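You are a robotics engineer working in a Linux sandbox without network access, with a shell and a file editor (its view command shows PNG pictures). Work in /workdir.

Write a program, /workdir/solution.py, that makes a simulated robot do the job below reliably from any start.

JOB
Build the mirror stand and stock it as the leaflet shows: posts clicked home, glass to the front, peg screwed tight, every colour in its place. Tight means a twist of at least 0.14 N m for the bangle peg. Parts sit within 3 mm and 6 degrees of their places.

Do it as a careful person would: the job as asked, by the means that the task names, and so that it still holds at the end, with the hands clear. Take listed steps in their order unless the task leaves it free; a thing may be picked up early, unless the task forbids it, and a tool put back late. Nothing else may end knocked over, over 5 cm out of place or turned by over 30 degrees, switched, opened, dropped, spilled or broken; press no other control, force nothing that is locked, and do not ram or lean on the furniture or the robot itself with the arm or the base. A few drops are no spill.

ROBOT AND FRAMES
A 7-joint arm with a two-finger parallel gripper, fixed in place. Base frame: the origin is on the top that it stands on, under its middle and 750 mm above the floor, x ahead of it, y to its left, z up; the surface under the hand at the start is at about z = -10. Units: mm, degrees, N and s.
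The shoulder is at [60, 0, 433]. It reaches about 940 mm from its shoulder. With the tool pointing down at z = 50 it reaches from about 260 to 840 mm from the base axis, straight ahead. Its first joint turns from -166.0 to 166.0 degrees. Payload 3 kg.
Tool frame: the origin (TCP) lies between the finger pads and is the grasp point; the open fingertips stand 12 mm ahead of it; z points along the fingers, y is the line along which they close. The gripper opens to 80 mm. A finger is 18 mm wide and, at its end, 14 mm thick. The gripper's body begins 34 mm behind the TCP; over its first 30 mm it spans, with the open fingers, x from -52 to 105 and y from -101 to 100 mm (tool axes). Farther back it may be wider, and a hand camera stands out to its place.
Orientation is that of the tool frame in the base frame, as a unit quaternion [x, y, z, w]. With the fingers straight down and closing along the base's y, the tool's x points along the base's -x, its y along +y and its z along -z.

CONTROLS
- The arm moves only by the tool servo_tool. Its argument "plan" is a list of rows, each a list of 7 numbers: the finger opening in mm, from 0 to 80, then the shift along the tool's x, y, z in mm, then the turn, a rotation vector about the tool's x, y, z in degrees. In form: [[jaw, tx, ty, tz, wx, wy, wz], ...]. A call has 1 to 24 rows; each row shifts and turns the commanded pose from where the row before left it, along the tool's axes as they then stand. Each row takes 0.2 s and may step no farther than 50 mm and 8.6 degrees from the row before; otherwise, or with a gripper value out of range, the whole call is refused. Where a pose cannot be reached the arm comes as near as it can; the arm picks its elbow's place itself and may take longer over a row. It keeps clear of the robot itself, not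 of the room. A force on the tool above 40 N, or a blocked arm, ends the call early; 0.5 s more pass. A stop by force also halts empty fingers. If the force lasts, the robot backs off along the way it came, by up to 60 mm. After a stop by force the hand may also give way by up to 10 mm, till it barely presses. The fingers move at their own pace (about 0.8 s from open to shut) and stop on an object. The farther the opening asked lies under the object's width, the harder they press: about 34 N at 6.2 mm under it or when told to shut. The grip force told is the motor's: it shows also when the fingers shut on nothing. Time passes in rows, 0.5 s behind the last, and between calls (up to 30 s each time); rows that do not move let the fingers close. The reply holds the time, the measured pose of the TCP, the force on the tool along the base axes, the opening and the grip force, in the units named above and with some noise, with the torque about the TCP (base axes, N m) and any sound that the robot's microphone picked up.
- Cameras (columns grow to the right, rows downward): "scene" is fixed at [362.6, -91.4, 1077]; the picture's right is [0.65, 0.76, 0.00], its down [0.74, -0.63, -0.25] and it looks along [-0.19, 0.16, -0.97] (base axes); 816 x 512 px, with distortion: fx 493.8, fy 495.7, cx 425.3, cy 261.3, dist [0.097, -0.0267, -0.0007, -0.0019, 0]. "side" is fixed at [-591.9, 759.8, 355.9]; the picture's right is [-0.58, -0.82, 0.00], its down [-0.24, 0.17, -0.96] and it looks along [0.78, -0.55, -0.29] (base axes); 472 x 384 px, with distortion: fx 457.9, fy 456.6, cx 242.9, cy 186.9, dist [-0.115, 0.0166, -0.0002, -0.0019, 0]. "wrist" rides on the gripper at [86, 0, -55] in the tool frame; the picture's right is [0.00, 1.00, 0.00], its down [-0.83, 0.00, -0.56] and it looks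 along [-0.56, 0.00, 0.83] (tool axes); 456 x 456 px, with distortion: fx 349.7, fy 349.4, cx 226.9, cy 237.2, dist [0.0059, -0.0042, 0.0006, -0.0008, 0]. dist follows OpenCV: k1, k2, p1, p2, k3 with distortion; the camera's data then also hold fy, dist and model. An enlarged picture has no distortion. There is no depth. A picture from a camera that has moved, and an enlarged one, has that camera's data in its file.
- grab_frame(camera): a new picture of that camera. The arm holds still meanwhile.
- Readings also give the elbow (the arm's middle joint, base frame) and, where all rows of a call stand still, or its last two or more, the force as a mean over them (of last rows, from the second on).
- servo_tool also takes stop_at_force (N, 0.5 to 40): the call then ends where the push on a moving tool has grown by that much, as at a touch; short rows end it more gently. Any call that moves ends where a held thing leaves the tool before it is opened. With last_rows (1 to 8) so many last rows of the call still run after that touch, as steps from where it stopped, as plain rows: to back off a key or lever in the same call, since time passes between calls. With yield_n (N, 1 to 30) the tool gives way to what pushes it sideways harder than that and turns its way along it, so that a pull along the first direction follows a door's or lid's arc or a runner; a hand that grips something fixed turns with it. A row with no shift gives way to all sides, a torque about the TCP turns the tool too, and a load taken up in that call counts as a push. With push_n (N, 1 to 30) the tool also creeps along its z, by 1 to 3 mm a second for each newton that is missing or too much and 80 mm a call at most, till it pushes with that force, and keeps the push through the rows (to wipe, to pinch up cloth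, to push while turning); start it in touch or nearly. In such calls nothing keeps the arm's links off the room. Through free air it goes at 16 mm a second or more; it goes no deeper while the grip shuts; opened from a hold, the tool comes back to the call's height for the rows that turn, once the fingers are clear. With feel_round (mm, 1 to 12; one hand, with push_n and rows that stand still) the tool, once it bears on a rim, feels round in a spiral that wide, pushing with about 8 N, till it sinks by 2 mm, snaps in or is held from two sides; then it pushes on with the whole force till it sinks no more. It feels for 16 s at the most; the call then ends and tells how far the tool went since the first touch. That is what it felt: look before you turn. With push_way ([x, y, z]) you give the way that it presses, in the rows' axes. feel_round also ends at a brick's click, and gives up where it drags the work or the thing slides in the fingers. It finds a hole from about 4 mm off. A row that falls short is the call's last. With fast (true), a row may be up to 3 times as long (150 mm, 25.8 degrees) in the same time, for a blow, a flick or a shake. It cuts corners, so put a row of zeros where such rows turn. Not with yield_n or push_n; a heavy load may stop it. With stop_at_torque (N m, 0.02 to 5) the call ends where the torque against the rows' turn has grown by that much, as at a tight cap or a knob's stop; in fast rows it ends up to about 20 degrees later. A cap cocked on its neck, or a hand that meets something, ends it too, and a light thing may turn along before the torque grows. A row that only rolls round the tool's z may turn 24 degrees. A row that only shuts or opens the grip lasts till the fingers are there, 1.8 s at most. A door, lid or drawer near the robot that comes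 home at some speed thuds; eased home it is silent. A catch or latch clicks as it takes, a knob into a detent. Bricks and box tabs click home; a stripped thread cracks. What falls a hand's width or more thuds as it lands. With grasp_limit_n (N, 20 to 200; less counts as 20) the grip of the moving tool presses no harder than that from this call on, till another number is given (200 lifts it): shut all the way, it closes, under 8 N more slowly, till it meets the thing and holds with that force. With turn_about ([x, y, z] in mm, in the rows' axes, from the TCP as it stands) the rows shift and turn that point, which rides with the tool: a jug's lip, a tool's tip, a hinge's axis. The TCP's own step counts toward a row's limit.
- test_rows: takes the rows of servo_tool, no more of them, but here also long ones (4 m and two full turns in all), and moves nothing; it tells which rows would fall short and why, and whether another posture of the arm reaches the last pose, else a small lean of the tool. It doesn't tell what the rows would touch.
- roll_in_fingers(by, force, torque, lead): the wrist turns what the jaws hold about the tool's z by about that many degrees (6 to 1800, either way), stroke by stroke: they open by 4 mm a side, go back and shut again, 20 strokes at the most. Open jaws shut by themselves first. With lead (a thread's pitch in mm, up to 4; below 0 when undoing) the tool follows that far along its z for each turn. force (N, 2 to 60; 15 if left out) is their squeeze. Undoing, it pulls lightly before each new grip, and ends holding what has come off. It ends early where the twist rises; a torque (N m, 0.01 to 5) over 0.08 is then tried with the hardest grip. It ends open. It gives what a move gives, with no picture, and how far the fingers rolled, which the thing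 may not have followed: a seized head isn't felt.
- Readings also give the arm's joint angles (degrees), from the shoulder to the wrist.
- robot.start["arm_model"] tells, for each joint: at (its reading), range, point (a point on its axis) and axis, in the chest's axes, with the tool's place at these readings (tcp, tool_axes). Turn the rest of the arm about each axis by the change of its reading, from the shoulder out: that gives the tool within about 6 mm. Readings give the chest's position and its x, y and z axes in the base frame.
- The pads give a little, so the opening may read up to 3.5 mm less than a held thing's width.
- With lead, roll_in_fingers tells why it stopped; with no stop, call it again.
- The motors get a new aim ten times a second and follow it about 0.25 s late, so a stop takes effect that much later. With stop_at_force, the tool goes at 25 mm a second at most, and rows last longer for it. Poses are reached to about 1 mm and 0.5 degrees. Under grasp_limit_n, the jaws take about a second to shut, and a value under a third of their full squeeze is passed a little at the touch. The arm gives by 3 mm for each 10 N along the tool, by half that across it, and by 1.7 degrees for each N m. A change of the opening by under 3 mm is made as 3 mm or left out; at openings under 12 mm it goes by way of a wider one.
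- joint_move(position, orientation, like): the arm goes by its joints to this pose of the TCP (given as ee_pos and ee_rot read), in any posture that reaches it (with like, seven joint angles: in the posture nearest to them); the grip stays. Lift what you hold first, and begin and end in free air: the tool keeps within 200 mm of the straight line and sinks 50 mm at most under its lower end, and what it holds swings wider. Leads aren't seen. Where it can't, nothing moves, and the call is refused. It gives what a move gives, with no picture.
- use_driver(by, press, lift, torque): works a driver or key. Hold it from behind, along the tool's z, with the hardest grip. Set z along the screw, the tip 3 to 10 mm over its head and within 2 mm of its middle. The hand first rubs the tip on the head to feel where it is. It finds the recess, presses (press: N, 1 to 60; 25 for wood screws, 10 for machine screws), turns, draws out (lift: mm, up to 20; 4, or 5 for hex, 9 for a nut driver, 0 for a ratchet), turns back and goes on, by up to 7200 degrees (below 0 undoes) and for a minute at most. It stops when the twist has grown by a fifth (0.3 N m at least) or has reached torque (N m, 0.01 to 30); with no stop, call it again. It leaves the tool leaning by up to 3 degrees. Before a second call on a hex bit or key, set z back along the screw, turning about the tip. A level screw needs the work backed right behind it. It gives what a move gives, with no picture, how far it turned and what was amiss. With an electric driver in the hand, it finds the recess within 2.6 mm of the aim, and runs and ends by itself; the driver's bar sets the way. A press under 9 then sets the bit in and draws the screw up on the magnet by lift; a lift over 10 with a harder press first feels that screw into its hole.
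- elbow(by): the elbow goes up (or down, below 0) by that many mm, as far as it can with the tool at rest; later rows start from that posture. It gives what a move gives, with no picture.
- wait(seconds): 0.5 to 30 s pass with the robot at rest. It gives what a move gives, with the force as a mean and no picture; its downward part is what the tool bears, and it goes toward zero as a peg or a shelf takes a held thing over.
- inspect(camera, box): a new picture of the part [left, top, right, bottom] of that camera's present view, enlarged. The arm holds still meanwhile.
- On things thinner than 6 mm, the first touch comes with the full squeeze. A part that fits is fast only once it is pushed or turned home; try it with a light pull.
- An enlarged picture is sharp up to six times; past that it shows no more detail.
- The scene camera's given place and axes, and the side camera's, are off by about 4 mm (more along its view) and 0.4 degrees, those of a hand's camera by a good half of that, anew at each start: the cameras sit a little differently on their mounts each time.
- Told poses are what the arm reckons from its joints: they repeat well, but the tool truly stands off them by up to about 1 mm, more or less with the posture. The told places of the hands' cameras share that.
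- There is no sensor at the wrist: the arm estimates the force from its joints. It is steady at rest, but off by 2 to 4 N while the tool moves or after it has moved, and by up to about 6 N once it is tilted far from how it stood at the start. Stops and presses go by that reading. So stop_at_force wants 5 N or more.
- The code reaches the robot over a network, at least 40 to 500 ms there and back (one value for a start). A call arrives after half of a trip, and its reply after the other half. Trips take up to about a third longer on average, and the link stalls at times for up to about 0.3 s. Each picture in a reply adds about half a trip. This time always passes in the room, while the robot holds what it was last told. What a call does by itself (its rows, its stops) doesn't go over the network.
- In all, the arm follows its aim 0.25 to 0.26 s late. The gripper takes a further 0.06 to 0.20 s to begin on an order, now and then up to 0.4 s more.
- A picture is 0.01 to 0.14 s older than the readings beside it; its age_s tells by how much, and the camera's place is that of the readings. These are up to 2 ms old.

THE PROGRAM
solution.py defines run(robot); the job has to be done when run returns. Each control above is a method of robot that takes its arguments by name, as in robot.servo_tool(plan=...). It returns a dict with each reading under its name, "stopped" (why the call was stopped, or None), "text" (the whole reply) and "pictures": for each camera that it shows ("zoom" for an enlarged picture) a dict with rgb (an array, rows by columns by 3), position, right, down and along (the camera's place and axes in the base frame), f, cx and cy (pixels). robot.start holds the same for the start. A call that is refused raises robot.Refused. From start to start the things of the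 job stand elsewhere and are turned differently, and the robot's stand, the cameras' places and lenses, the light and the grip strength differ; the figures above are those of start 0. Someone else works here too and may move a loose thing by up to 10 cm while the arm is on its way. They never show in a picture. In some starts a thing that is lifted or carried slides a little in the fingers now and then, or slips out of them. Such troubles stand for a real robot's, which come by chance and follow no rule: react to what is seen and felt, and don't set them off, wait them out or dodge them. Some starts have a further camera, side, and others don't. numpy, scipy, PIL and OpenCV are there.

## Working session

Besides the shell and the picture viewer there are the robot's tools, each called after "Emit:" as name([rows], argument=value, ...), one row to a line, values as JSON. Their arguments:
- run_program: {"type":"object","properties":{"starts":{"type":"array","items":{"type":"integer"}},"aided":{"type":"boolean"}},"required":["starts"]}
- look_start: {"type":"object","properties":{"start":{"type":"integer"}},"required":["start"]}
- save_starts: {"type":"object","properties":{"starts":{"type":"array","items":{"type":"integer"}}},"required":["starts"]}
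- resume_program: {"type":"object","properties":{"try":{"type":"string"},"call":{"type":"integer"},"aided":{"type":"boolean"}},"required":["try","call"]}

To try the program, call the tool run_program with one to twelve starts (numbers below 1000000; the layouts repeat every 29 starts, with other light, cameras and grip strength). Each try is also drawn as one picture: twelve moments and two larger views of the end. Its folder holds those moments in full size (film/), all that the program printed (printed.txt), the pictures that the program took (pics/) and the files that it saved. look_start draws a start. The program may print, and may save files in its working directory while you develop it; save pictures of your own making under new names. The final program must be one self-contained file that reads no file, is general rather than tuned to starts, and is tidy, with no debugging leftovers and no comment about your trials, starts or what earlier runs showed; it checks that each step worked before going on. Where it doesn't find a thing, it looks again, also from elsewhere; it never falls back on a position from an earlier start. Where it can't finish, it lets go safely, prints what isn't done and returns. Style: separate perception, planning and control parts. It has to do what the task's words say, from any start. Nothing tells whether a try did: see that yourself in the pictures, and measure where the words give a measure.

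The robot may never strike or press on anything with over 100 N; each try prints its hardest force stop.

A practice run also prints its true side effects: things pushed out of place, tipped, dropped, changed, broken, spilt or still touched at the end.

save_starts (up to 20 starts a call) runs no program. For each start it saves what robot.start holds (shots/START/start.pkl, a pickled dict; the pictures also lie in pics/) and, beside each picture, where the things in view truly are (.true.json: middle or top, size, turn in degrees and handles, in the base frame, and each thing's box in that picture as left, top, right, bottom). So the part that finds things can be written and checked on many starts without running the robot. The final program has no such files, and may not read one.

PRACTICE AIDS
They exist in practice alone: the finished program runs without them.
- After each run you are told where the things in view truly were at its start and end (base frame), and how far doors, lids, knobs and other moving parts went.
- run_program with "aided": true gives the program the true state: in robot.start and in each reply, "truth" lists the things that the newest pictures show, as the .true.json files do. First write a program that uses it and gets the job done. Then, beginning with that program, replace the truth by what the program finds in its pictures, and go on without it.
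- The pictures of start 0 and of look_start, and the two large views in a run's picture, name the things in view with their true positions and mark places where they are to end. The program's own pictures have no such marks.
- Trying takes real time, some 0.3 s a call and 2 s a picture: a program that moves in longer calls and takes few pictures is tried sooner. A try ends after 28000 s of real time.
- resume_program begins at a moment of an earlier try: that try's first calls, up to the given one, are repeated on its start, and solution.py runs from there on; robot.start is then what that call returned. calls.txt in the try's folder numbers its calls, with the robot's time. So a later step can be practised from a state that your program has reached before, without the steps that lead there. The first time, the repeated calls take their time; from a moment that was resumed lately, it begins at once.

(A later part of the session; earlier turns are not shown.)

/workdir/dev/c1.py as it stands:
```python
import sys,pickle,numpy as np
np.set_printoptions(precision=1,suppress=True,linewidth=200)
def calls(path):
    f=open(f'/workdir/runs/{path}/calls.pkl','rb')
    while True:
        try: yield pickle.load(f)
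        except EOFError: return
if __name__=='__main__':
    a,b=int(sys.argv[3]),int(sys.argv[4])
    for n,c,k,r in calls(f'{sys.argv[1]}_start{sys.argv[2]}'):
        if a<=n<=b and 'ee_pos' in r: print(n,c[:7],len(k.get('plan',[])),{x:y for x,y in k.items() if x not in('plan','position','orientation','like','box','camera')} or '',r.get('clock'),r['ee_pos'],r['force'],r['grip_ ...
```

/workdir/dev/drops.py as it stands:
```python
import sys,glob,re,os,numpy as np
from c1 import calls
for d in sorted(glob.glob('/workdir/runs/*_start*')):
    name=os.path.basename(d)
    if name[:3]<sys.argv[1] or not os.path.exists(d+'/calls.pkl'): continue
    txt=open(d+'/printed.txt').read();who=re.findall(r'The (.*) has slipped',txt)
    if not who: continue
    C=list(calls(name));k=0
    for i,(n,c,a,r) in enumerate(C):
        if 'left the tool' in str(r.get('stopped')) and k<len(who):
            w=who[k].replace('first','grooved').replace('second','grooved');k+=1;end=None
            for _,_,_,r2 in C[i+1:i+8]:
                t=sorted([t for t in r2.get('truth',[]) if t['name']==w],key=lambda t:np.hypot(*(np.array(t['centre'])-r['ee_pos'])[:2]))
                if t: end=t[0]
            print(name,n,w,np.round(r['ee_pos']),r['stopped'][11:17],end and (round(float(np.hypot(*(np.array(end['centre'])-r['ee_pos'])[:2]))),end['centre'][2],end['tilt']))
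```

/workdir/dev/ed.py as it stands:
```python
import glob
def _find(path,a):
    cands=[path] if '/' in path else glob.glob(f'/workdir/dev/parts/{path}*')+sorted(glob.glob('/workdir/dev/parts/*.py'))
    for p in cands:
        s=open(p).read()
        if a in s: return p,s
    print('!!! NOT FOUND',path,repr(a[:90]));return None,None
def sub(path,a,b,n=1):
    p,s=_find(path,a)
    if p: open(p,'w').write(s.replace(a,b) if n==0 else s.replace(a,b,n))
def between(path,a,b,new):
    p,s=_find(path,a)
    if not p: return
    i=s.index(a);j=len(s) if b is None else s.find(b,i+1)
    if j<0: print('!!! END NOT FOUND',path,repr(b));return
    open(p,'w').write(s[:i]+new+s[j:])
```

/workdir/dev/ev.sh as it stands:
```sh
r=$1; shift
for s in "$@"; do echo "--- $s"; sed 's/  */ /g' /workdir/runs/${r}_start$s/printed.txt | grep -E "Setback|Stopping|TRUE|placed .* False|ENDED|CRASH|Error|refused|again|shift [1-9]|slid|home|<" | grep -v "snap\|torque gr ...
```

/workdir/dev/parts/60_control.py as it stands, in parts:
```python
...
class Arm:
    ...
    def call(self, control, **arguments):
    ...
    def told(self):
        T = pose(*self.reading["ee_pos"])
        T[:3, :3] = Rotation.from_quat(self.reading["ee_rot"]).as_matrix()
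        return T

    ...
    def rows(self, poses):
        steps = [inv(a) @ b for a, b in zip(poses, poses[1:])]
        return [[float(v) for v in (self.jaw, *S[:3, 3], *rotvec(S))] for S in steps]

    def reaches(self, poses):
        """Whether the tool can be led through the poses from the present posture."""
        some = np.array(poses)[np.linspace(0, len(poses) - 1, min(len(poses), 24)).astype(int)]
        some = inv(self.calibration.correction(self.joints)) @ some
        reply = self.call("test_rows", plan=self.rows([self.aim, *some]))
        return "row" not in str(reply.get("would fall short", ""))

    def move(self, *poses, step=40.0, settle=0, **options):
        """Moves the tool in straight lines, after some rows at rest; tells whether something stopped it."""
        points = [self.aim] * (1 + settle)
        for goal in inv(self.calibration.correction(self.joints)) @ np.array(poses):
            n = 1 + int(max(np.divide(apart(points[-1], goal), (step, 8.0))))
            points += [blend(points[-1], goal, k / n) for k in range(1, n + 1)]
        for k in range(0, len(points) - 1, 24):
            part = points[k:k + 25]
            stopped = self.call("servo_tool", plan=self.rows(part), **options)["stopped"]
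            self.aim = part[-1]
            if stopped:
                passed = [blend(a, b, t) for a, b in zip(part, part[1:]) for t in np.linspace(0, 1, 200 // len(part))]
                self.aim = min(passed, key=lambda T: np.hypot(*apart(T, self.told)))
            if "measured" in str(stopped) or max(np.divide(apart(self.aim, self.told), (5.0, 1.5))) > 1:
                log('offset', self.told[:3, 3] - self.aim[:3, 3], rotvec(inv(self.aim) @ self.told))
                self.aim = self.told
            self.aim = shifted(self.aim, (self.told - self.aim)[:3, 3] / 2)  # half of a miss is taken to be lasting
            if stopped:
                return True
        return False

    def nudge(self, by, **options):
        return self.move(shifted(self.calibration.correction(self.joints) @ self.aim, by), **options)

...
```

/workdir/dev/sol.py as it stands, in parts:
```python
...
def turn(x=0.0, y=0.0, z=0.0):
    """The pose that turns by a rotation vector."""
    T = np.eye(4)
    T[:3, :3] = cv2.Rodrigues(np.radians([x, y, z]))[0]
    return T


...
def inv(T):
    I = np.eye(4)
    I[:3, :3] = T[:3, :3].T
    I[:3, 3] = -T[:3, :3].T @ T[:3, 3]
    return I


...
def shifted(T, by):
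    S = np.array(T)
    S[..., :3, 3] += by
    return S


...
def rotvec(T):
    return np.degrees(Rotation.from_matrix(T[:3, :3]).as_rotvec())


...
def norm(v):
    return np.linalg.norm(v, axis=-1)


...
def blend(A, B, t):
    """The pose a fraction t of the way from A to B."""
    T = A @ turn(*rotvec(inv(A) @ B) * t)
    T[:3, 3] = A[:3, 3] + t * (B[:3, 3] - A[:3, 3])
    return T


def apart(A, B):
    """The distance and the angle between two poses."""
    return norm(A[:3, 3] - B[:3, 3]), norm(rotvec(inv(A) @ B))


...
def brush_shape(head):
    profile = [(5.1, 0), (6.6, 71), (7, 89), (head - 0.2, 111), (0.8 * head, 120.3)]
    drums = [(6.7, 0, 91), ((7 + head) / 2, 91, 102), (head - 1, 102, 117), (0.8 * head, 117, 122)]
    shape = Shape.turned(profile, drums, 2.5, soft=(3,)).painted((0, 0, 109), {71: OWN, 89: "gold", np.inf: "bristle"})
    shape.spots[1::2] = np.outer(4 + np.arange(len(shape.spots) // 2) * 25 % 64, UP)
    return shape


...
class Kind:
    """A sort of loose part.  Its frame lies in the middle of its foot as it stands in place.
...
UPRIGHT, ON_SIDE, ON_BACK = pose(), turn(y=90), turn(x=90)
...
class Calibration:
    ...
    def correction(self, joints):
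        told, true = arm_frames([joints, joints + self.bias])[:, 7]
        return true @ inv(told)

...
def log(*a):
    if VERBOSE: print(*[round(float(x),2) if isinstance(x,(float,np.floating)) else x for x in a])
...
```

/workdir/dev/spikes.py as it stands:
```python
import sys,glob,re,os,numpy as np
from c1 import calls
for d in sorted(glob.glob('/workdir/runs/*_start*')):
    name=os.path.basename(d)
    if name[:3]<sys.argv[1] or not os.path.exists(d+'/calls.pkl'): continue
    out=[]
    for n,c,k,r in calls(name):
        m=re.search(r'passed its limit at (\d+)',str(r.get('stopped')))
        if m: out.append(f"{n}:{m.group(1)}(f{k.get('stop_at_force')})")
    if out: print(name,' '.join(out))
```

View /tmp/a.png

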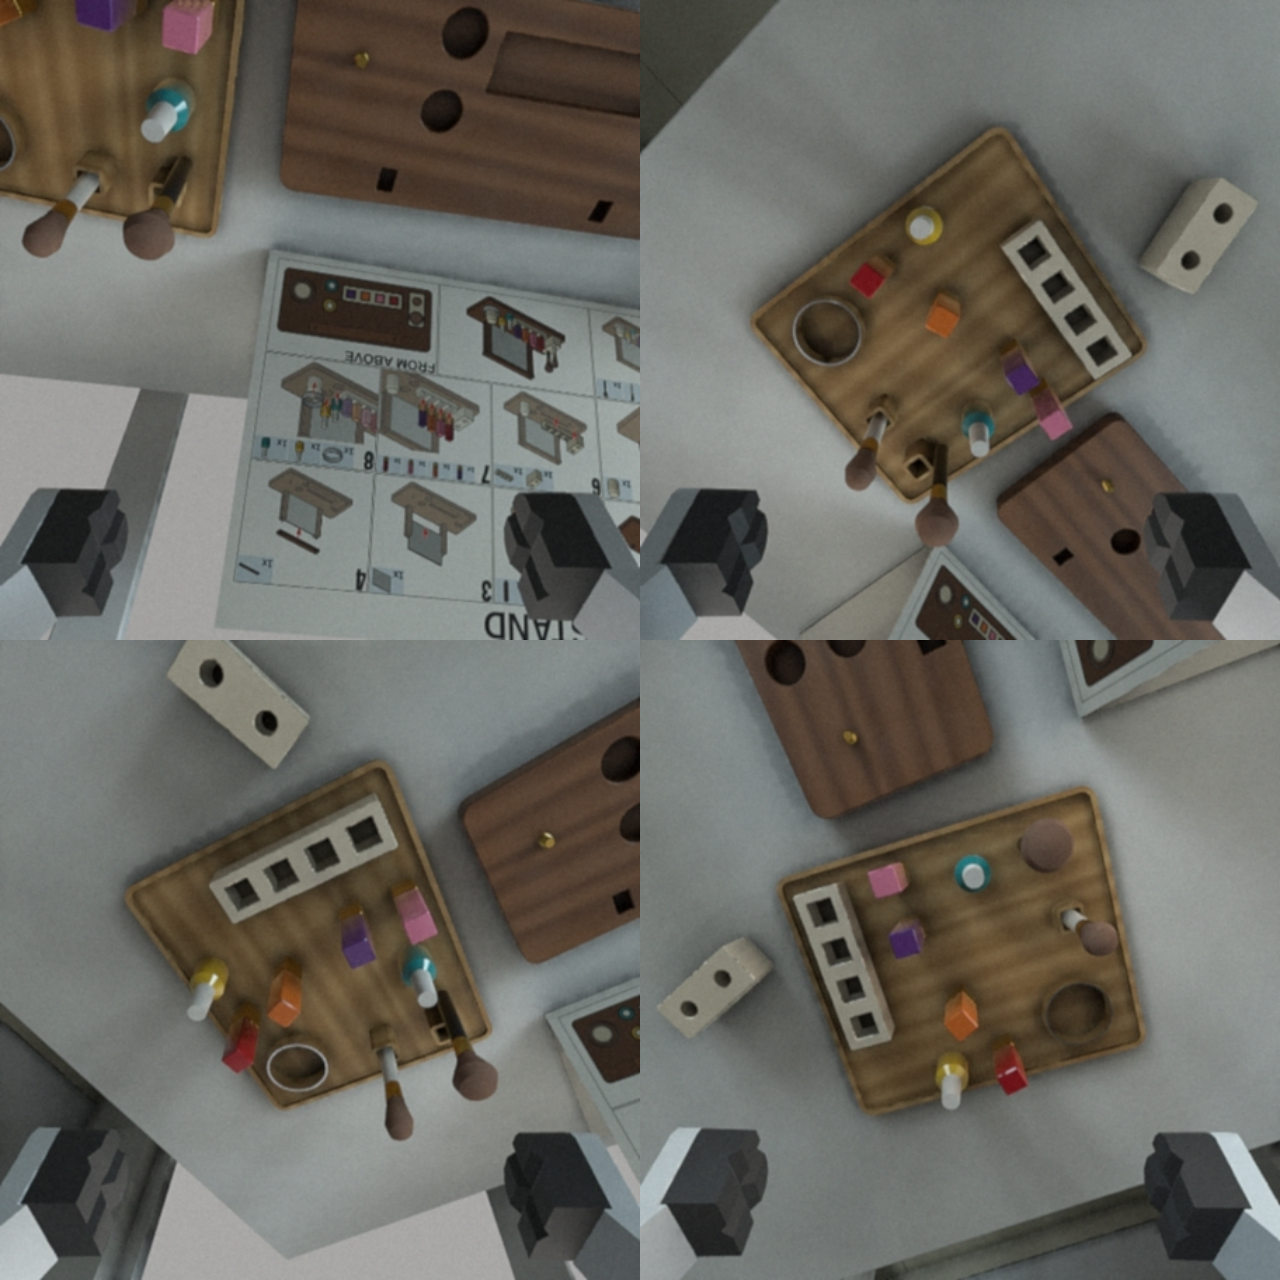

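```bash
cd /workdir/dev && sed -n 280,345p parts/20_kit.py; python3 - <<'EOF'
import json,glob,numpy as np
for s in range(29):
    th={}
    for f in glob.glob(f'/workdir/shots/{s}/pics/*.true.json')+glob.glob(f'/workdir/shots/{s}/*.true.json'):
        d=json.load(open(f));d=d if isinstance(d,list) else d.get('things',d)
        for t in d: th[(t['name'],tuple(t.get('centre',())))]=t
    o=[]
    m=[t for (n,c),t in th.items() if n=='mirror'];w=[t for (n,c),t in th.items() if 'white' in n]
    for (n,c),t in th.items():
        if 'black' in n and w: o.append(f"black d{np.linalg.norm(np.array(c)[:2]-w[0]['centre'][:2]):.0f} dz{c[2]-w[0]['centre'][2]:.0f} t{t.get('turn',t.get('turned'))} wt{w[0].get('turn',w[0].get('turned'))}")
        if ('post' in n or 'rail' in n) and m: o.append(f"{n[-4:]} d{np.linalg.norm(np.array(c)[:2]-m[0]['centre'][:2]):.0f} dz{c[2]-m[0]['centre'][2]:.0f}")
    print(s,sorted(o))
EOF
for d in ../runs/0{3[6-9],4}*; do echo -n "$(basename $d):$(tail -1 $d/printed.txt | cut -c7-12) "; done
```

```text
        for grasp in self.grasps:  # grasps that the symmetry makes alike share a family
            grasp.family = min(T.tobytes() for T in np.rint(100 * spins @ grasp.T + 0.01).astype(int))

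    def aligned(self, T, like):
        """Of the poses that look the same as T, the one nearest to another."""
        D = inv(T) @ like
        yaw = np.degrees(np.arctan2(D[1, 0] - D[0, 1], D[0, 0] + D[1, 1]))
        return T @ pose(yaw=yaw if self.round else yaw - wrap(yaw, self.turns.step))

    def misfit(self, T, wanted):
        """How far a part's middle is from where it is wanted, and by what angle it is off."""
        middle = pose(*self.middle)
        return apart(T @ middle, self.aligned(wanted, T) @ middle)


UPRIGHT, ON_SIDE, ON_BACK = pose(), turn(y=90), turn(x=90)
HALVES, CROSSWISE, QUARTERS, ALL_ROUND = (0, 180), (90, 270), (0, 90, 180, 270), range(0, 360, 15)
LEANS, FLAT = (0, 7, 14, 22, 30, 40, 50), (70, 90, 110, 130)

POST = Kind(post_shape(), PIN_TOP, 180, (ON_SIDE, ON_BACK), grasps([(0, 0, 122, 0)], HALVES, LEANS, 22)
            + grasps([(0, 0, 122, 3)], CROSSWISE, LEANS, 22)
            + grasps([(0, 0, z, 8 - z / 30) for z in np.linspace(17, 133, 7)], QUARTERS, (26, 35, 50, *FLAT, 145, 154), 22, 0, 6.5),
            POST_STAND_HEIGHT)
MIRROR = Kind(mirror_shape(), 124, 360, (),
              grasps([(x, 0, z, abs(x - 15) / 10 + (z - 102) / 30) for x in (0, -15, 15, 30) for z in (102, 113)],
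                     HALVES, (0, 10, 20, 25, 30, 35), 6), MIRROR_STAND_HEIGHT)
RAIL = Kind(rail_shape(), 12, 180, (UPRIGHT, ON_BACK),
            grasps([(x, 0, z, abs(x - 25) / 15 + (z - 6) / 10) for x in (0, -25, 25, -70, 70) for z in (6, 10.5)],
                   HALVES, LEANS + (56,), 22))
PEG = Kind(peg_shape(), 52, 0, (UPRIGHT, ON_SIDE), grasps([(0, 0, 30, 0)], ALL_ROUND, (0, 35, 40, 45, 50), 39)
           + grasps([(0, 0, 24, -2)], ALL_ROUND, FLAT, 39) + by_ends(52, ALL_ROUND))
HOLDER = Kind(holder_shape(), 45, 180, (UPRIGHT, ON_SIDE, ON_BACK),
              grasps([(x, 0, z, abs(x) / 15 + (z - 28) / 12) for x in (0, -15, 15, -30, 30) for z in (28, 36, 44)],
                     CROSSWISE, LEANS + (60,), 36))
RACK = Kind(rack_shape(), 28, 180, (UPRIGHT, ON_BACK),
            grasps([(x, 0, z, abs(x) / 20 + (z - 22) / 10) for x in (0, -20, 20, -40, 40, -58, 58) for z in (22, 28)],
                   HALVES, LEANS, 36)
            + [grasp for x, wall in ((0, 13.4), (-33, 13.4), (33, 13.4), (-63.65, 8.7), (63.65, 8.7))
               for z, leans in ((22, (0,)), (28, (0, 5)), (30.5, (0, 8, 14)))
               for grasp in grasps([(0, x, z, abs(x) / 20 + (z - 22) / 3)], CROSSWISE, leans, wall)])
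LIPSTICK = Kind(lipstick_shape(), 72, 90, (UPRIGHT, ON_SIDE),
                grasps([(0, 0, 50, 0), (0, 0, 62, 0.8), (0, 0, 68, 1.4)], QUARTERS, LEANS, 19) + by_ends(72, QUARTERS)
                + grasps([(0, 0, z, 6 - z / 20) for z in (10, 28, 46, 64)], QUARTERS, (35, 50) + FLAT, 19, depth=7))
POLISH = Kind(polish_shape(), 66, 0, (UPRIGHT, ON_SIDE),
              grasps([(0, 0, 52, 0), (0, 0, 57, 0.4)], ALL_ROUND, (0, 45), 14)
              + grasps([(0, 0, 57, 2.4)], ALL_ROUND, (11, 20, 32, 70, 90), 14)
              + grasps([(0, 0, 19, 6)], ALL_ROUND, (45, 90, 130), 28) + by_ends(66, ALL_ROUND))
BANGLE = Kind(bangle_shape(), 16, 0, (UPRIGHT,),
              grasps([(0, 0, 12, 0), (0, 0, 15, 0.4), (0, 0, 20, 3)], ALL_ROUND, (0, 15, 30, 45), 60))
BY_HANDLE = (grasps([(0, 0, z, abs(z - 75) / 30) for z in (80, 65, 50)], ALL_ROUND, (45,), 13)
             + grasps([(0, 0, z, abs(z - 75) / 30 - 2) for z in range(45, 81, 7)], ALL_ROUND, (90,), 13)
             + grasps([(0, 0, 70, 0.2)], ALL_ROUND, (110, 130), 13)
             + [grasp for lean in (90, 110, 130)  # the thin end lies so low that only the fingertips get at it
                for grasp in grasps([(0, 0, z, -z / 30) for z in (10, 20, 35)], ALL_ROUND, (lean,), 11, depth=lean / 10 - 2)])
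POWDER_BRUSH = Kind(brush_shape(16), 123, 0, (turn(y=84.5),), by_bristles(30) + BY_HANDLE, BRUSH_STAND_HEIGHT)
BLUSHER_BRUSH = Kind(brush_shape(11), 123, 0, (turn(y=87),), by_bristles(20) + BY_HANDLE, BRUSH_STAND_HEIGHT)

for way in MIRROR.grasps:  # the camera should see past the mirror's end, down to its lower corner
    way.cost += 4 * (abs((way.T @ CAMERA)[0, 3]) < 90)
for way in POST.grasps + LIPSTICK.grasps + POLISH.grasps + POWDER_BRUSH.grasps + BLUSHER_BRUSH.grasps:
    way.cost += 4 * ramp(norm((way.T @ CAMERA)[:2, 3]), 55, 20)  # and it should see slim things from their side

KINDS = {"first post": POST, "second post": POST, "mirror": MIRROR, "top rail": RAIL, "bangle peg": PEG,
         "brush holder": HOLDER, "lipstick rack": RACK, **dict.fromkeys(SOCKETS, LIPSTICK),
         **dict.fromkeys(WELLS, POLISH), "bangle": BANGLE,
         "black powder brush": POWDER_BRUSH, "white blusher brush": BLUSHER_BRUSH}
0 ['black d55 dz0 tNone wtNone', 'post d117 dz12', 'post d99 dz12', 'rail d184 dz-48']
1 ['black d142 dz-49 tNone wtNone', 'post d100 dz12', 'post d117 dz12', 'rail d185 dz-48']
2 ['black d97 dz-50 tNone wtNone', 'post d100 dz12', 'post d117 dz12', 'rail d186 dz-48']
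3 ['black d55 dz0 tNone wtNone', 'post d100 dz12', 'post d116 dz12', 'rail d185 dz-48']
4 ['black d108 dz-56 tNone wtNone', 'post d100 dz12', 'post d117 dz12', 'rail d185 dz-48']
5 ['black d53 dz-48 tNone wtNone', 'post d100 dz12', 'post d116 dz12', 'rail d185 dz-48']
6 ['black d155 dz-56 tNone wtNone', 'post d100 dz12', 'post d117 dz12', 'rail d299 dz-62']
7 ['black d160 dz-56 tNone wtNone', 'post d100 dz13', 'post d117 dz13', 'rail d301 dz-55']
8 ['black d55 dz0 tNone wtNone', 'post d100 dz12', 'post d117 dz12', 'rail d185 dz-48']
9 ['black d139 dz-50 tNone wtNone', 'post d100 dz12', 'post d117 dz12', 'rail d184 dz-48']
10 ['black d114 dz-56 tNone wtNone', 'post d100 dz12', 'post d118 dz12', 'rail d185 dz-48']
11 ['black d146 dz-56 tNone wtNone', 'post d100 dz12', 'post d117 dz12', 'rail d185 dz-48']
12 ['black d81 dz-56 tNone wtNone', 'post d100 dz13', 'post d117 dz13', 'rail d185 dz-48']
13 ['black d55 dz0 tNone wtNone', 'post d116 dz12', 'post d99 dz12', 'rail d185 dz-48']
14 ['black d67 dz0 tNone wtNone', 'post d100 dz12', 'post d116 dz12', 'rail d184 dz-48']
15 ['black d86 dz-50 tNone wtNone', 'post d100 dz12', 'post d118 dz12', 'rail d186 dz-48']
16 ['black d55 dz0 tNone wtNone', 'post d100 dz12', 'post d116 dz12', 'rail d185 dz-48']
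17 ['black d182 dz-56 tNone wtNone', 'post d101 dz12', 'post d117 dz12', 'rail d185 dz-48']
18 ['black d87 dz-56 tNone wtNone', 'post d100 dz12', 'post d117 dz12', 'rail d185 dz-48']
19 ['black d91 dz-50 tNone wtNone', 'post d117 dz12', 'post d99 dz12', 'rail d185 dz-48']
20 ['black d114 dz-57 tNone wtNone', 'post d100 dz12', 'post d117 dz12', 'rail d185 dz-48']
21 ['black d55 dz0 tNone wtNone', 'post d116 dz12', 'post d99 dz12', 'rail d185 dz-48']
22 ['black d89 dz-50 tNone wtNone', 'post d100 dz12', 'post d117 dz12', 'rail d186 dz-48']
23 ['black d55 dz0 tNone wtNone', 'post d100 dz12', 'post d116 dz12', 'rail d185 dz-48']
24 ['black d105 dz-45 tNone wtNone', 'post d100 dz12', 'post d117 dz12', 'rail d185 dz-48']
25 ['black d108 dz-57 tNone wtNone', 'post d100 dz12', 'post d116 dz12', 'rail d184 dz-48']
26 ['black d136 dz-50 tNone wtNone', 'post d100 dz12', 'post d117 dz12', 'rail d186 dz-48']
27 ['black d74 dz-51 tNone wtNone', 'post d100 dz12', 'post d116 dz12', 'rail d185 dz-48']
28 ['black d37 dz-51 tNone wtNone', 'post d100 dz12', 'post d116 dz12', 'rail d185 dz-48']
036_start20: 20.   037_start20: 20.   038_start0:['mirr 038_start19:[] 108 038_start20:['bang 038_start25:['blac 038_start28:['blac 038_start35:['top  038_start36:['firs 038_start4:[] 114 039_start19:.3 F - 040_start35:.0 F - 041_start35:.7 F-1 042_start35:0.3 F- 043_start4:.1 F - 044_start35:.9 F - 045_start0:['brus 045_start1:[] 979 045_start13:['pink 045_start20:['bang 045_start22:[] 106 045_start25:[] 103 045_start28:[] 104 045_start33:[] 120 045_start35:[] 106 045_start36:[] 127 045_start5:[] 956 045_start6:[] 884 046_start0:[] 125 046_start100:[] 117 046_start101:['firs 046_start102:[] 113 046_start103:[] 130 046_start104:[] 126 046_start105:[] 131 046_start13:[] 134 046_start20:[] 181 046_start22:[]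 147 046_start4:[] 137 046_start8:[] 140 
```

```bash
cd /workdir/dev && sed -n 346,514p parts/20_kit.py; sed -n 150,170p parts/52_plan2.py
```

```text
class Seat:
    """A place for a part: its pose there, how far above it starts to enter, and how far it may be left to sink."""

    def __init__(self, T, entry=0.0, sink=0.0, press=8.0, threaded=False):
        self.T, self.entry, self.sink, self.press, self.threaded = T, entry, sink, press, threaded
        self.final = False

    def on(self, board):
        seat = copy.copy(self)
        seat.T, seat.final = board @ self.T, True
        return seat


SEATS = {  # in the board's frame
    "first post": Seat(pose(*MORTISES[1], 0.5 - TENON), TENON, press=30),
    "second post": Seat(pose(*MORTISES[0], 0.5 - TENON), TENON, press=30),
    "mirror": Seat(pose(0, 55, 0.5), POST_TOP - TENON, press=12),
    "top rail": Seat(pose(0, 55, POST_TOP - TENON), PIN_TOP - POST_TOP, press=20),
    "bangle peg": Seat(pose(*STUD, STUD_COLLAR), STUD_HEIGHT - STUD_COLLAR, threaded=True),
    "brush holder": Seat(pose(*HOLDER_POCKET, -POCKET_DEPTH), POCKET_DEPTH, 6),
    "lipstick rack": Seat(pose(*RACK_POCKET, -POCKET_DEPTH), POCKET_DEPTH, 9),
    **{name: Seat(pose(*RACK_POCKET) @ pose(x, 0, 28 - POCKET_DEPTH - SOCKET_DEPTH), SOCKET_DEPTH, 17)
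       for name, x in SOCKETS.items()},
    **{name: Seat(pose(*xy, -POCKET_DEPTH), POCKET_DEPTH, 6) for name, xy in WELLS.items()},
    "bangle": Seat(pose(*STUD), 52, 12),
    **{name: Seat(pose(*HOLDER_POCKET) @ pose(0, y, 45 - POCKET_DEPTH - BRUSH_HOLE_DEPTH), BRUSH_HOLE_DEPTH, 26)
       for name, y in BRUSH_HOLES.items()}}
STEPS = (("first post", "second post"), ("mirror",), ("top rail",), ("bangle peg",), ("lipstick rack", "brush holder"),
         tuple(SOCKETS), ("yellow nail polish", "teal nail polish", "bangle"), tuple(BRUSH_HOLES))


class Part:
    def __init__(self, name):
        self.name, self.kind, self.colour = name, KINDS[name], name.split()[0]
        self.T = None  # where it is, if known and not in the hand
        self.last_place = None  # round where to look for it otherwise
        self.taken = self.placed = False
        self.missed_at = []  # places where a close look did not show it

    def credit(self, T):
        """How far a sighting is to be believed."""
        return 0.75 ** sum(norm(apply(T, self.kind.middle) - place) < 25 for place in self.missed_at)

    def lose(self):
        self.last_place, self.T, self.placed = self.middle, None, False

    @property
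    def middle(self):
        return apply(self.T, self.kind.middle)


class World:
    """Where everything is, as far as it has been seen."""

    def __init__(self):
        self.room = self.board = self.parts_tray = self.stock_tray = self.leaflet = None
        self.parts = {name: Part(name) for name in KINDS}
        self.mishaps = []  # tool poses at which something did not work

    @property
    def table(self):
        return self.board[2, 3] - BOARD_THICKNESS

    def seat(self, part):
        return SEATS[part.name].on(self.board)

    def depth_in_seat(self, part, T):
        """How far a part at T has entered its seat; 0 if it is elsewhere."""
        seat = self.seat(part)
        off = apply(inv(seat.T), T[:3, 3])
        return max(0.0, seat.entry - off[2]) * (norm(off[:2]) < 4.5 and part.kind.misfit(T, seat.T)[1] < 10)

    def stands(self, part):
        """The poses that a part would have in the stands on the trays."""
        places = {POST: POST_STANDS, RAIL: [RAIL_STAND], MIRROR: [(*MIRROR_STAND, 0, yaw) for yaw in HALVES]}
        return ([self.parts_tray @ pose(*place) for place in places.get(part.kind, ())]
                + [self.stock_tray @ pose(*xy) for xy in BRUSH_STANDS.values() if part.name in BRUSH_STANDS])

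    @property
    def tops(self):
        return (self.parts_tray, TRAY_HALF), (self.stock_tray, TRAY_HALF), (self.board, BOARD_HALF)

    def floor(self, points):
        """The height of the table, tray, board or fitted block under each point."""
        z = np.full(len(points), self.table)
        blocks = [p for p in self.parts.values() if p.placed and p.kind in (RACK, HOLDER)]
        for T, half in (*self.tops, *((raised(p.T, p.kind.height), p.kind.shape.edges.points[:, :2].max(0)) for p in blocks)):
            z[(abs(apply(inv(T), points)[:, :2]) < half).all(1)] = max(T[2, 3], self.table)
        return z

    def riders(self, T):
        """A thing's pose and, for a tray or the board, the poses of the parts on it."""
        return [T] + [part.T for top, half in self.tops if top is T for part in self.parts.values()
                      if part.T is not None and (abs(apply(inv(T), part.middle)[:2]) < half).all()]

    def slide(self, T, motion):
        for rider in self.riders(T):
            rider[:] = motion @ rider

    @contextlib.contextmanager
    def supposing(self, T, motion):
        """The world as it would be with the thing at a pose slid along."""
        before = [(rider, rider.copy()) for rider in self.riders(T)]
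        self.slide(T, motion)
        yield
        for rider, place in before:
            rider[:] = place

    @contextlib.contextmanager
    def without(self, poses):
        """The world as it would be with the things at some poses gone."""
        with contextlib.ExitStack() as stack:
            for T in poses:
                stack.enter_context(self.supposing(T, pose(z=-2000)))
            yield

    def mistrust(self, tool):
        """The cost of a tool pose for being like those that did not work."""
        return sum(4 * ramp(norm(np.divide(apart(tool, T), (60, 60))), 1, 0) for T in self.mishaps)

    def move_board(self, T):
        for part in self.parts.values():
            if part.placed:
                part.T = T @ inv(self.board) @ part.T
        self.board = T

    def over_table(self, points):
        """Which points lie within the spread of things that stand on the table."""
        feet = [apply(T, np.array([(x, y, 0) for x in (-1, 1) for y in (-1, 1)]) * (*TRAY_HALF, 0))
                for T in (self.parts_tray, self.stock_tray, pose())]
        feet += [] if self.leaflet is None else [LEAFLET.boxes.at(self.leaflet).corners()[:8]]
        hull = cv2.convexHull(np.vstack(feet)[:, :2].astype(np.float32))
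        return np.array([cv2.pointPolygonTest(hull, (float(x), float(y)), False) > 0 for x, y, _ in points])

    def fixtures(self):
        if self.board is None:
            return Boxes()
        if self.leaflet is None:
            leaflet = LEAFLET.boxes.grown((140, 35, 10)).at(self.board @ LEAFLET_PLACE)
        else:
            leaflet = LEAFLET.boxes.at(self.leaflet)
        return (ROOM.at(raised(self.room, self.table - self.room[2, 3])) + BOARD.boxes.at(self.board) + leaflet
                + PARTS_TRAY.boxes.at(self.parts_tray) + STOCK_TRAY.boxes.at(self.stock_tray))

    def assembly(self):
        """The shape of the board with what is fixed on it."""
        fixed = [(p.kind.shape, SEATS[p.name].T) for p in self.parts.values() if p.placed and p.kind in (POST, RACK, HOLDER)]
        return Shape(sum((shape.edges.at(T) for shape, T in fixed), BOARD.edges),
                     sum((shape.boxes.at(T) for shape, T in fixed), BOARD.boxes))

    def loose_on_board(self):
        loose = [p for p in self.parts.values() if p.placed and p.kind not in (POST, RACK, HOLDER)]
        return sum((p.kind.shape.boxes.at(p.T) for p in loose), Boxes())

    def solids(self, *but):
        """The boxes of the parts whose places are known."""
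        known = [p for p in self.parts.values() if p.T is not None and p not in but]
        return sum((p.kind.shape.boxes.at(p.T) for p in known), Boxes())

    def haunts(self):
        """The room that the parts outside the stands may take up once someone has moved them."""
        loose = [p for p in self.parts.values() if p.T is not None and not p.placed and not (p.kind.stand and p.T[2, 2] > 0.9)]
        corners = [p.kind.shape.boxes.at(p.T).corners() for p in loose]
        return Boxes.spans(*(np.column_stack([c.min(0), c.max(0)]) for c in corners)).grown((100, 100, 0))

    def obstacles(self, *but):
        return self.solids(*but) + self.fixtures()
    best = (*cheapest_pair(takes, gives), seat)
    if takes and gives:
        least = DETOUR + min(s.cost for s in takes) + min(s.cost for s in gives)
        for rest in resting_places(world, part, T) if best[0] > least + 1.5 else ():
            cost, take, give = cheapest_pair(takes, stations(world, part, rest, related(kind, takes), False))
            if cost + DETOUR < best[0]:
                cost += DETOUR + cheapest_pair(stations(world, part, rest, related(kind, gives), True), gives)[0]
                best = min(best, (cost, take, give, rest), key=first)
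            if best[0] < least + 2.5:
                break
    return best, takes


def roll_range(tool, q, obstacles):
    """How far the hand is free to roll back and forth about its axis."""
    hand, limits = PALM + finger_boxes(56), []
    for angles in np.outer((-1, 1), np.arange(0, 121, 5.0)):
        free = box_clearance(hand, [tool @ pose(yaw=a) for a in angles], obstacles + STAND, 8.0) > 6
        free &= (q[6] + angles > JOINT_RANGE[6, 0] + 5) & (q[6] + angles < JOINT_RANGE[6, 1] - 5)
        limits.append(angles[max(np.cumprod(free).sum() - 1, 0)])
    return limits
```

```bash
cd /workdir/dev && W=140 bash ev.sh 046 0 13 20 22 4 8 100 102 103 104 105 | grep -v refused | head -120; python3 drops.py 046; python3 spikes.py 046 | tail -20
```

```text
--- 0
[82] slid [35.76 28.15 6.32] [28.81 23.22 0. ] [4.67 3.76 0. ] [-7.1 -6.4 4.3] 40.0
[96] board again 0.85 [-5.53 -4.71 -0. ] -0.22
--- 13
[138] == slide [272.4 94. 4. ] [11.29 64.01 0. ]
[149] TRUE MOVE top rail [182.0, 87.0, 18.0] [188.0, 123.0, 18.0] 0 tcp [268.1, 189.8, 22.4]
[149] TRUE MOVE bangle peg [273.0, 24.0, 30.0] [279.0, 60.0, 30.0] 0 tcp [268.1, 189.8, 22.4]
[150] TRUE MOVE top rail [188.0, 123.0, 18.0] [194.0, 151.0, 18.0] 0 tcp [273.5, 218.3, 23.2]
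[150] TRUE MOVE bangle peg [279.0, 60.0, 30.0] [284.0, 88.0, 30.0] 0 tcp [273.5, 218.3, 23.2]
[150] slid [11.38 64.17 0.15] [11.29 64.01 0. ] [0. 0. 0.] [-0.1 0.2 0.4] 26.6
[556] TRUE SLIDE white blusher brush [-0.93 3.52 0.24]
[562] TRUE SLIDE white blusher brush [-3.35 2.43 -0.63]
[624] slid [-11.29 -60.89 0.83] [-10.75 -60.97 -0. ] [0. 0. 0.] [0.2 4.3 7.1] 20.5
--- 20
[78] slid [33.4 34.35 6.36] [25.76 26.56 0. ] [4.18 4.31 0. ] [-5.1 -4.4 0.6] 0.0
[92] board again 0.8 [-2.9 -1.83 -0. ] 3.8
[103] TRUE MOVE bangle peg [49.0, 296.0, 23.0] [51.0, 300.0, 23.0] 90 tcp [-35.8, 404.2, 127.4]
[173] placed mirror False 6.75 0.54
[179] pressed home 0.41
[213] == slide [ 11.27 364.25 3.29] [10.5 18.19 0. ]
[223] TRUE MOVE bangle peg [50.0, 300.0, 23.0] [60.0, 317.0, 23.0] 90 tcp [-24.8, 421.2, 23.0]
[223] slid [10.87 18.76 0.69] [10.5 18.19 0. ] [0. 0. 0.] [-3.2 -0.8 -0.1] 26.6
[252] TRUE SLIDE bangle peg [ 27.49 -37.08 55.71]
[252] < servo_tool {} stopped in row 23: the held thing left the tool
Setback: the arm was stopped on its way
Setback: the bangle peg has shifted
Setback: the bangle peg has shifted
Setback: the bangle peg is not where it was
[609] TRUE SLIDE brush holder [-0. 1.46 5.75]
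[918] == slide [493.49 -89.27 3.29] [-65.11 -54.64 0. ]
[931] slid [-67.68 -53.19 0.12] [-65.11 -54.64 0. ] [0. 0. 0.] [-1.9 2.6 -1.6] 22.0
[944] == slide [554.84 71.33 0.6 ] [-24.4 -60.25 0. ]
[954] TRUE MOVE black powder brush [497.0, 95.0, 8.0] [489.0, 81.0, 8.0] 85 tcp [516.4, 78.6, 13.5]
[955] TRUE MOVE black powder brush [489.0, 81.0, 8.0] [473.0, 66.0, 8.0] 85 tcp [503.4, 47.2, 14.1]
[955] slid [-27.77 -65.75 1.02] [-24.4 -60.25 0. ] [-2.25 -5.56 0. ] [ 0.4 -0.8 -2.2] 0.0
[1019] slid [63.1 51.61 -0.3 ] [62.64 52.56 -0. ] [0. 0. 0.] [-0.2 0. -1. ] 22.0
--- 22
[155] == slide [267.73 -26.24 -1.64] [ 80. 138.56 0. ]
[166] TRUE MOVE top rail [178.0, -17.0, 12.0] [198.0, 13.0, 12.0] 0 tcp [288.1, 64.3, 17.3]
[166] TRUE MOVE bangle peg [257.0, -95.0, 24.0] [276.0, -64.0, 24.0] 0 tcp [288.1, 64.3, 17.3]
[167] TRUE MOVE top rail [198.0, 13.0, 12.0] [216.0, 44.0, 12.0] 0 tcp [306.4, 95.4, 17.3]
[167] TRUE MOVE bangle peg [276.0, -64.0, 24.0] [295.0, -34.0, 24.0] 0 tcp [306.4, 95.4, 17.3]
[168] TRUE MOVE top rail [216.0, 44.0, 12.0] [235.0, 74.0, 12.0] 0 tcp [325.2, 125.3, 17.2]
[168] TRUE MOVE bangle peg [295.0, -34.0, 24.0] [313.0, -4.0, 24.0] 0 tcp [325.2, 125.3, 17.2]
[169] TRUE MOVE top rail [235.0, 74.0, 12.0] [254.0, 105.0, 12.0] 0 tcp [344.7, 156.2, 17.5]
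[169] TRUE MOVE bangle peg [313.0, -4.0, 24.0] [332.0, 27.0, 24.0] 0 tcp [344.7, 156.2, 17.5]
[170] TRUE MOVE top rail [254.0, 105.0, 12.0] [262.0, 119.0, 12.0] 0 tcp [352.6, 170.4, 17.4]
[170] TRUE MOVE bangle peg [332.0, 27.0, 24.0] [341.0, 41.0, 24.0] 0 tcp [352.6, 170.4, 17.4]
[170] slid [ 84.31 136.26 0.13] [ 80. 138.56 0. ] [0. 0. 0.] [-2.5 -1.4 -0.8] 26.6
[188] tray shift 3 0.72
[576] TRUE SLIDE white blusher brush [ 2.42 -1.26 -0.75]
[586] TRUE SLIDE white blusher brush [ 1.38 -2.2 -1.37]
[595] TRUE SLIDE white blusher brush [ 2.57 -0.5 0.45]
[601] TRUE SLIDE white blusher brush [ 2.69 -0.58 -0.79]
Setback: the black powder brush has shifted
[660] < servo_tool {} stopped in row 5: the held thing left the tool
Setback: the arm was stopped on its way
[681] == slide [ 348.55 -516.42 -2.96] [ -8.69 -19.12 0. ]
[691] TRUE MOVE black powder brush [406.0, -541.0, 4.0] [403.0, -551.0, 4.0] 85 tcp [383.1, -529.4, 7.6]
[691] slid [-11.35 -24.33 0.04] [ -8.69 -19.12 0. ] [-2.48 -5.46 0. ] [2.4 0. 0.7] 0.0
[771] slid [ -78.33 -130.73 -3.09] [ -80.08 -129.09 0. ] [0. 0. 0.] [1.2 3.1 3.7] 20.9
--- 4
[66] slid [18.38 22.81 6.03] [11.35 13.97 0. ] [3.78 4.66 0. ] [-7.9 -7.6 4.2] 40.0
[81] board again 0.84 [-6.11 -7.15 -0. ] 0.34
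[278] TRUE SLIDE lipstick rack [-0.06 0.47 3.21]
[298] TRUE SLIDE lipstick rack [-0.89 -1.48 2.28]
[594] == slide [470.12 -21.63 2.05] [-19.73 -7.18 0. ]
[607] slid [-20.85 -6.59 -0.07] [-19.73 -7.18 0. ] [0. 0. 0.] [2. 1.4 0.7] 21.8
--- 8
[88] slid [44.44 1.78 6.31] [36.97 1.58 0. ] [5.99 0.26 0. ] [-8.5 1. 1.4] 40.0
[102] board again 0.79 [-7.05 -0.36 -0. ] -0.32
[124] TRUE MOVE bangle peg [245.0, 269.0, 26.0] [249.0, 268.0, 25.0] 90 tcp [235.4, 351.0, 130.5]
[195] placed mirror False 7.02 0.48
[202] pressed home 0.82
Setback: the bangle peg has shifted
[598] placed purple lipstick False 3.86 1.61
[604] pressed home 0.43
--- 100
[148] == slide [269.42 -5.99 0.6 ] [ 27.78 157.57 0. ]
[159] TRUE MOVE top rail [179.0, -13.0, 15.0] [186.0, 22.0, 16.0] 0 tcp [270.7, 29.7, 20.8]
[159] TRUE MOVE bangle peg [270.0, -76.0, 27.0] [276.0, -41.0, 28.0] 0 tcp [270.7, 29.7, 20.8]
[160] TRUE MOVE top rail [186.0, 22.0, 16.0] [193.0, 57.0, 16.0] 0 tcp [277.3, 64.8, 20.7]
[160] TRUE MOVE bangle peg [276.0, -41.0, 28.0] [283.0, -6.0, 28.0] 0 tcp [277.3, 64.8, 20.7]
[161] TRUE MOVE top rail [193.0, 57.0, 16.0] [198.0, 92.0, 16.0] 0 tcp [283.0, 99.5, 20.7]
[161] TRUE MOVE bangle peg [283.0, -6.0, 28.0] [289.0, 29.0, 28.0] 0 tcp [283.0, 99.5, 20.7]
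[162] TRUE MOVE top rail [198.0, 92.0, 16.0] [205.0, 127.0, 16.0] 0 tcp [290.1, 134.6, 20.6]
[162] TRUE MOVE bangle peg [289.0, 29.0, 28.0] [296.0, 64.0, 28.0] 0 tcp [290.1, 134.6, 20.6]
[163] TRUE MOVE top rail [205.0, 127.0, 16.0] [208.0, 145.0, 16.0] 0 tcp [293.2, 152.1, 20.7]
[163] TRUE MOVE bangle peg [296.0, 64.0, 28.0] [299.0, 82.0, 28.0] 0 tcp [293.2, 152.1, 20.7]
[163] slid [ 28.47 158.12 0.89] [ 27.78 157.57 0. ] [0. 0. 0.] [ 0. -0.7 -0.3] 26.6
[608] slid [ -28.7 -149.71 5.23] [ -26.5 -150.31 -0. ] [0. 0. 0.] [-0.1 -0.5 -3.1] 20.8
--- 102
[82] slid [45.64 -1.37 6.87] [36.99 -0.85 0. ] [ 6. -0.14 0. ] [-6.7 -1.5 0.7] 0.0
[96] board again 0.87 [-0.99 2.19 -0. ] 2.42
[206] placed mirror False 6.64 0.54
[212] pressed home 0.94
Setback: the orange lipstick has shifted
--- 103
[76] slid [ 33.16 -28.23 6.44] [ 27.54 -24.71 0. ] [ 4.47 -4.01 0. ] [-6.8 6.2 3.2] 0.0
[89] board again 0.85 [ 1.04 0.51 -0. ] 2.33
[171] placed mirror False 9.54 0.66
[177] pressed home 0.76
[618] placed bangle False 2.69 0.04
--- 104
[83] slid [46.3 -6.4 7.01] [36.73 -4.44 0. ] [ 5.96 -0.72 0. ] [-5.5 0.3 3.7] 40.0
[97] board again 0.85 [-7.73 0.58 -0. ] -0.51
[179] placed mirror False 6.45 0.53
[185] pressed home 0.58
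--- 105
[93] slid [44.93 2.24 6.54] [36.95 1.97 0. ] [5.99 0.32 0. ] [-8.5 -0.9 3.8] 40.0
[107] board again 0.86 [-7.11 0.05 -0. ] -0.39
046_start20 252 bangle peg [ 70. 332.  84.] row 23 (43, 23.0, 90)
046_start22 660 black powder brush [ 424. -604.  113.] row 5: (65, 4.0, 85)
046_start101 130:52(fNone)
```

```bash
cd /workdir/dev && python3 - <<'EOF'
from ed import *
sub('20',"POWDER_BRUSH = Kind(brush_shape(16), 123, 0, (turn(y=84.5),),","POWDER_BRUSH = Kind(brush_shape(16), 123, 0, (turn(y=84.5), UPRIGHT),")
sub('20',"BLUSHER_BRUSH = Kind(brush_shape(11), 123, 0, (turn(y=87),),","BLUSHER_BRUSH = Kind(brush_shape(11), 123, 0, (turn(y=87), UPRIGHT),")
sub('20',"PIN_TOP, 180, (ON_SIDE, ON_BACK),","PIN_TOP, 180, (ON_SIDE, ON_BACK, UPRIGHT),")
sub('60','''        reply = self.call("test_rows", plan=self.rows([self.aim, *some]))
''','''        try:
            reply = self.call("test_rows", plan=self.rows([self.aim, *some]))
        except Setback:
            return False
''')
between('60','    def move(self, *poses','    def nudge','''    def move(self, *poses, step=40.0, **options):
        """Moves the tool in straight lines; tells whether something stopped it or it fell far short."""
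        points = [self.aim]
        for goal in inv(self.calibration.correction(self.joints)) @ np.array(poses):
            n = 1 + int(max(np.divide(apart(points[-1], goal), (step, 8.0))))
            points += [blend(points[-1], goal, k / n) for k in range(1, n + 1)]
        for k in range(0, len(points) - 1, 24):
            part = points[k:k + 25]
            stopped = self.call("servo_tool", plan=self.rows(part), **options)["stopped"]
            self.aim = part[-1]
            if stopped:
                passed = [blend(a, b, t) for a, b in zip(part, part[1:]) for t in np.linspace(0, 1, 200 // len(part))]
                self.aim = min(passed, key=lambda T: np.hypot(*apart(T, self.told)))
            astray = max(np.divide(apart(self.aim, self.told), (5.0, 1.5)))
            if "measured" in str(stopped) or astray > 1:
                log('offset', self.told[:3, 3] - self.aim[:3, 3], rotvec(inv(self.aim) @ self.told))
                self.aim = self.told
            self.aim = shifted(self.aim, (self.told - self.aim)[:3, 3] / 2)  # half of a miss is taken to be lasting
            if stopped or astray > 3:
                return True
        return False

''')
EOF
grep -n "settle=" parts/*.py; sed -n '/def between/,$p' ed.py; grep -n "def move" -A28 parts/60_control.py | tail -8; grep -B3 -A3 "offset \[  0.16   0.63" ../runs/04[56]*/printed.txt | cut -c1-200;  grep -h "offset" ../runs/04[56]_start*/printed.txt | awk '{gsub(/[\[\]]/," "); if ($3*$3+$4*$4+$5*$5>100 || $6*$6+$7*$7+$8*$8>9) print}'
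```

```text
def between(path,a,b,new):
    p,s=_find(path,a)
    if not p: return
    i=s.index(a);j=len(s) if b is None else s.find(b,i+1)
    if j<0: print('!!! END NOT FOUND',path,repr(b));return
    open(p,'w').write(s[:i]+new+s[j:])
96-
97-    def nudge(self, by, **options):
98-        return self.move(shifted(self.calibration.correction(self.joints) @ self.aim, by), **options)
99-
100-    def set_jaw(self, opening, **options):
101-        self.jaw = float(opening)
102-        self.call("servo_tool", plan=[[self.jaw, 0, 0, 0, 0, 0, 0]] * 3, **options)
103-
../runs/045_start22/printed.txt-[526] sink False [ 0.11 -0.91  3.29] [ 1.  -0.5 -0.3]
../runs/045_start22/printed.txt-[527] pressed [-0.29 -0.9  -1.71] [ 0.4 -0.6  2.7] 
../runs/045_start22/printed.txt-[529]   < servo_tool {'out of reach, approached as far as the arm can': "row 3 (row 3: the arm would meet the robot's body; short by 8.0 mm and 0.0 degrees)"} 
../runs/045_start22/printed.txt:[529] offset [  0.16   0.63 -37.4 ] [ 0.01  0.1  -0.16]
../runs/045_start22/printed.txt-[530] board 0.74 [-0.11 -0.18 -0.  ] -0.02
../runs/045_start22/printed.txt-[531] check white blusher brush 0.74 0.46 [ 0.28 -0.09 -1.08] [-0.66  0.24 -0.05]
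../runs/045_start22/printed.txt-[531] placed white blusher brush True 1.36 0.7
 529  offset    0.16   0.63 -37.4     0.01  0.1  -0.16 
 127  offset  -129.33  224.35 -203.54   38.78 -5.67  2.09 
 128  offset  -162.91  562.78 -236.82    64.4  -22.2   10.79 
 129  offset   315.09  350.19 -575.79    46.32 -42.56  28.72 
 130  offset   369.8   253.32 -272.85   13.74 -5.38 30.34 
```

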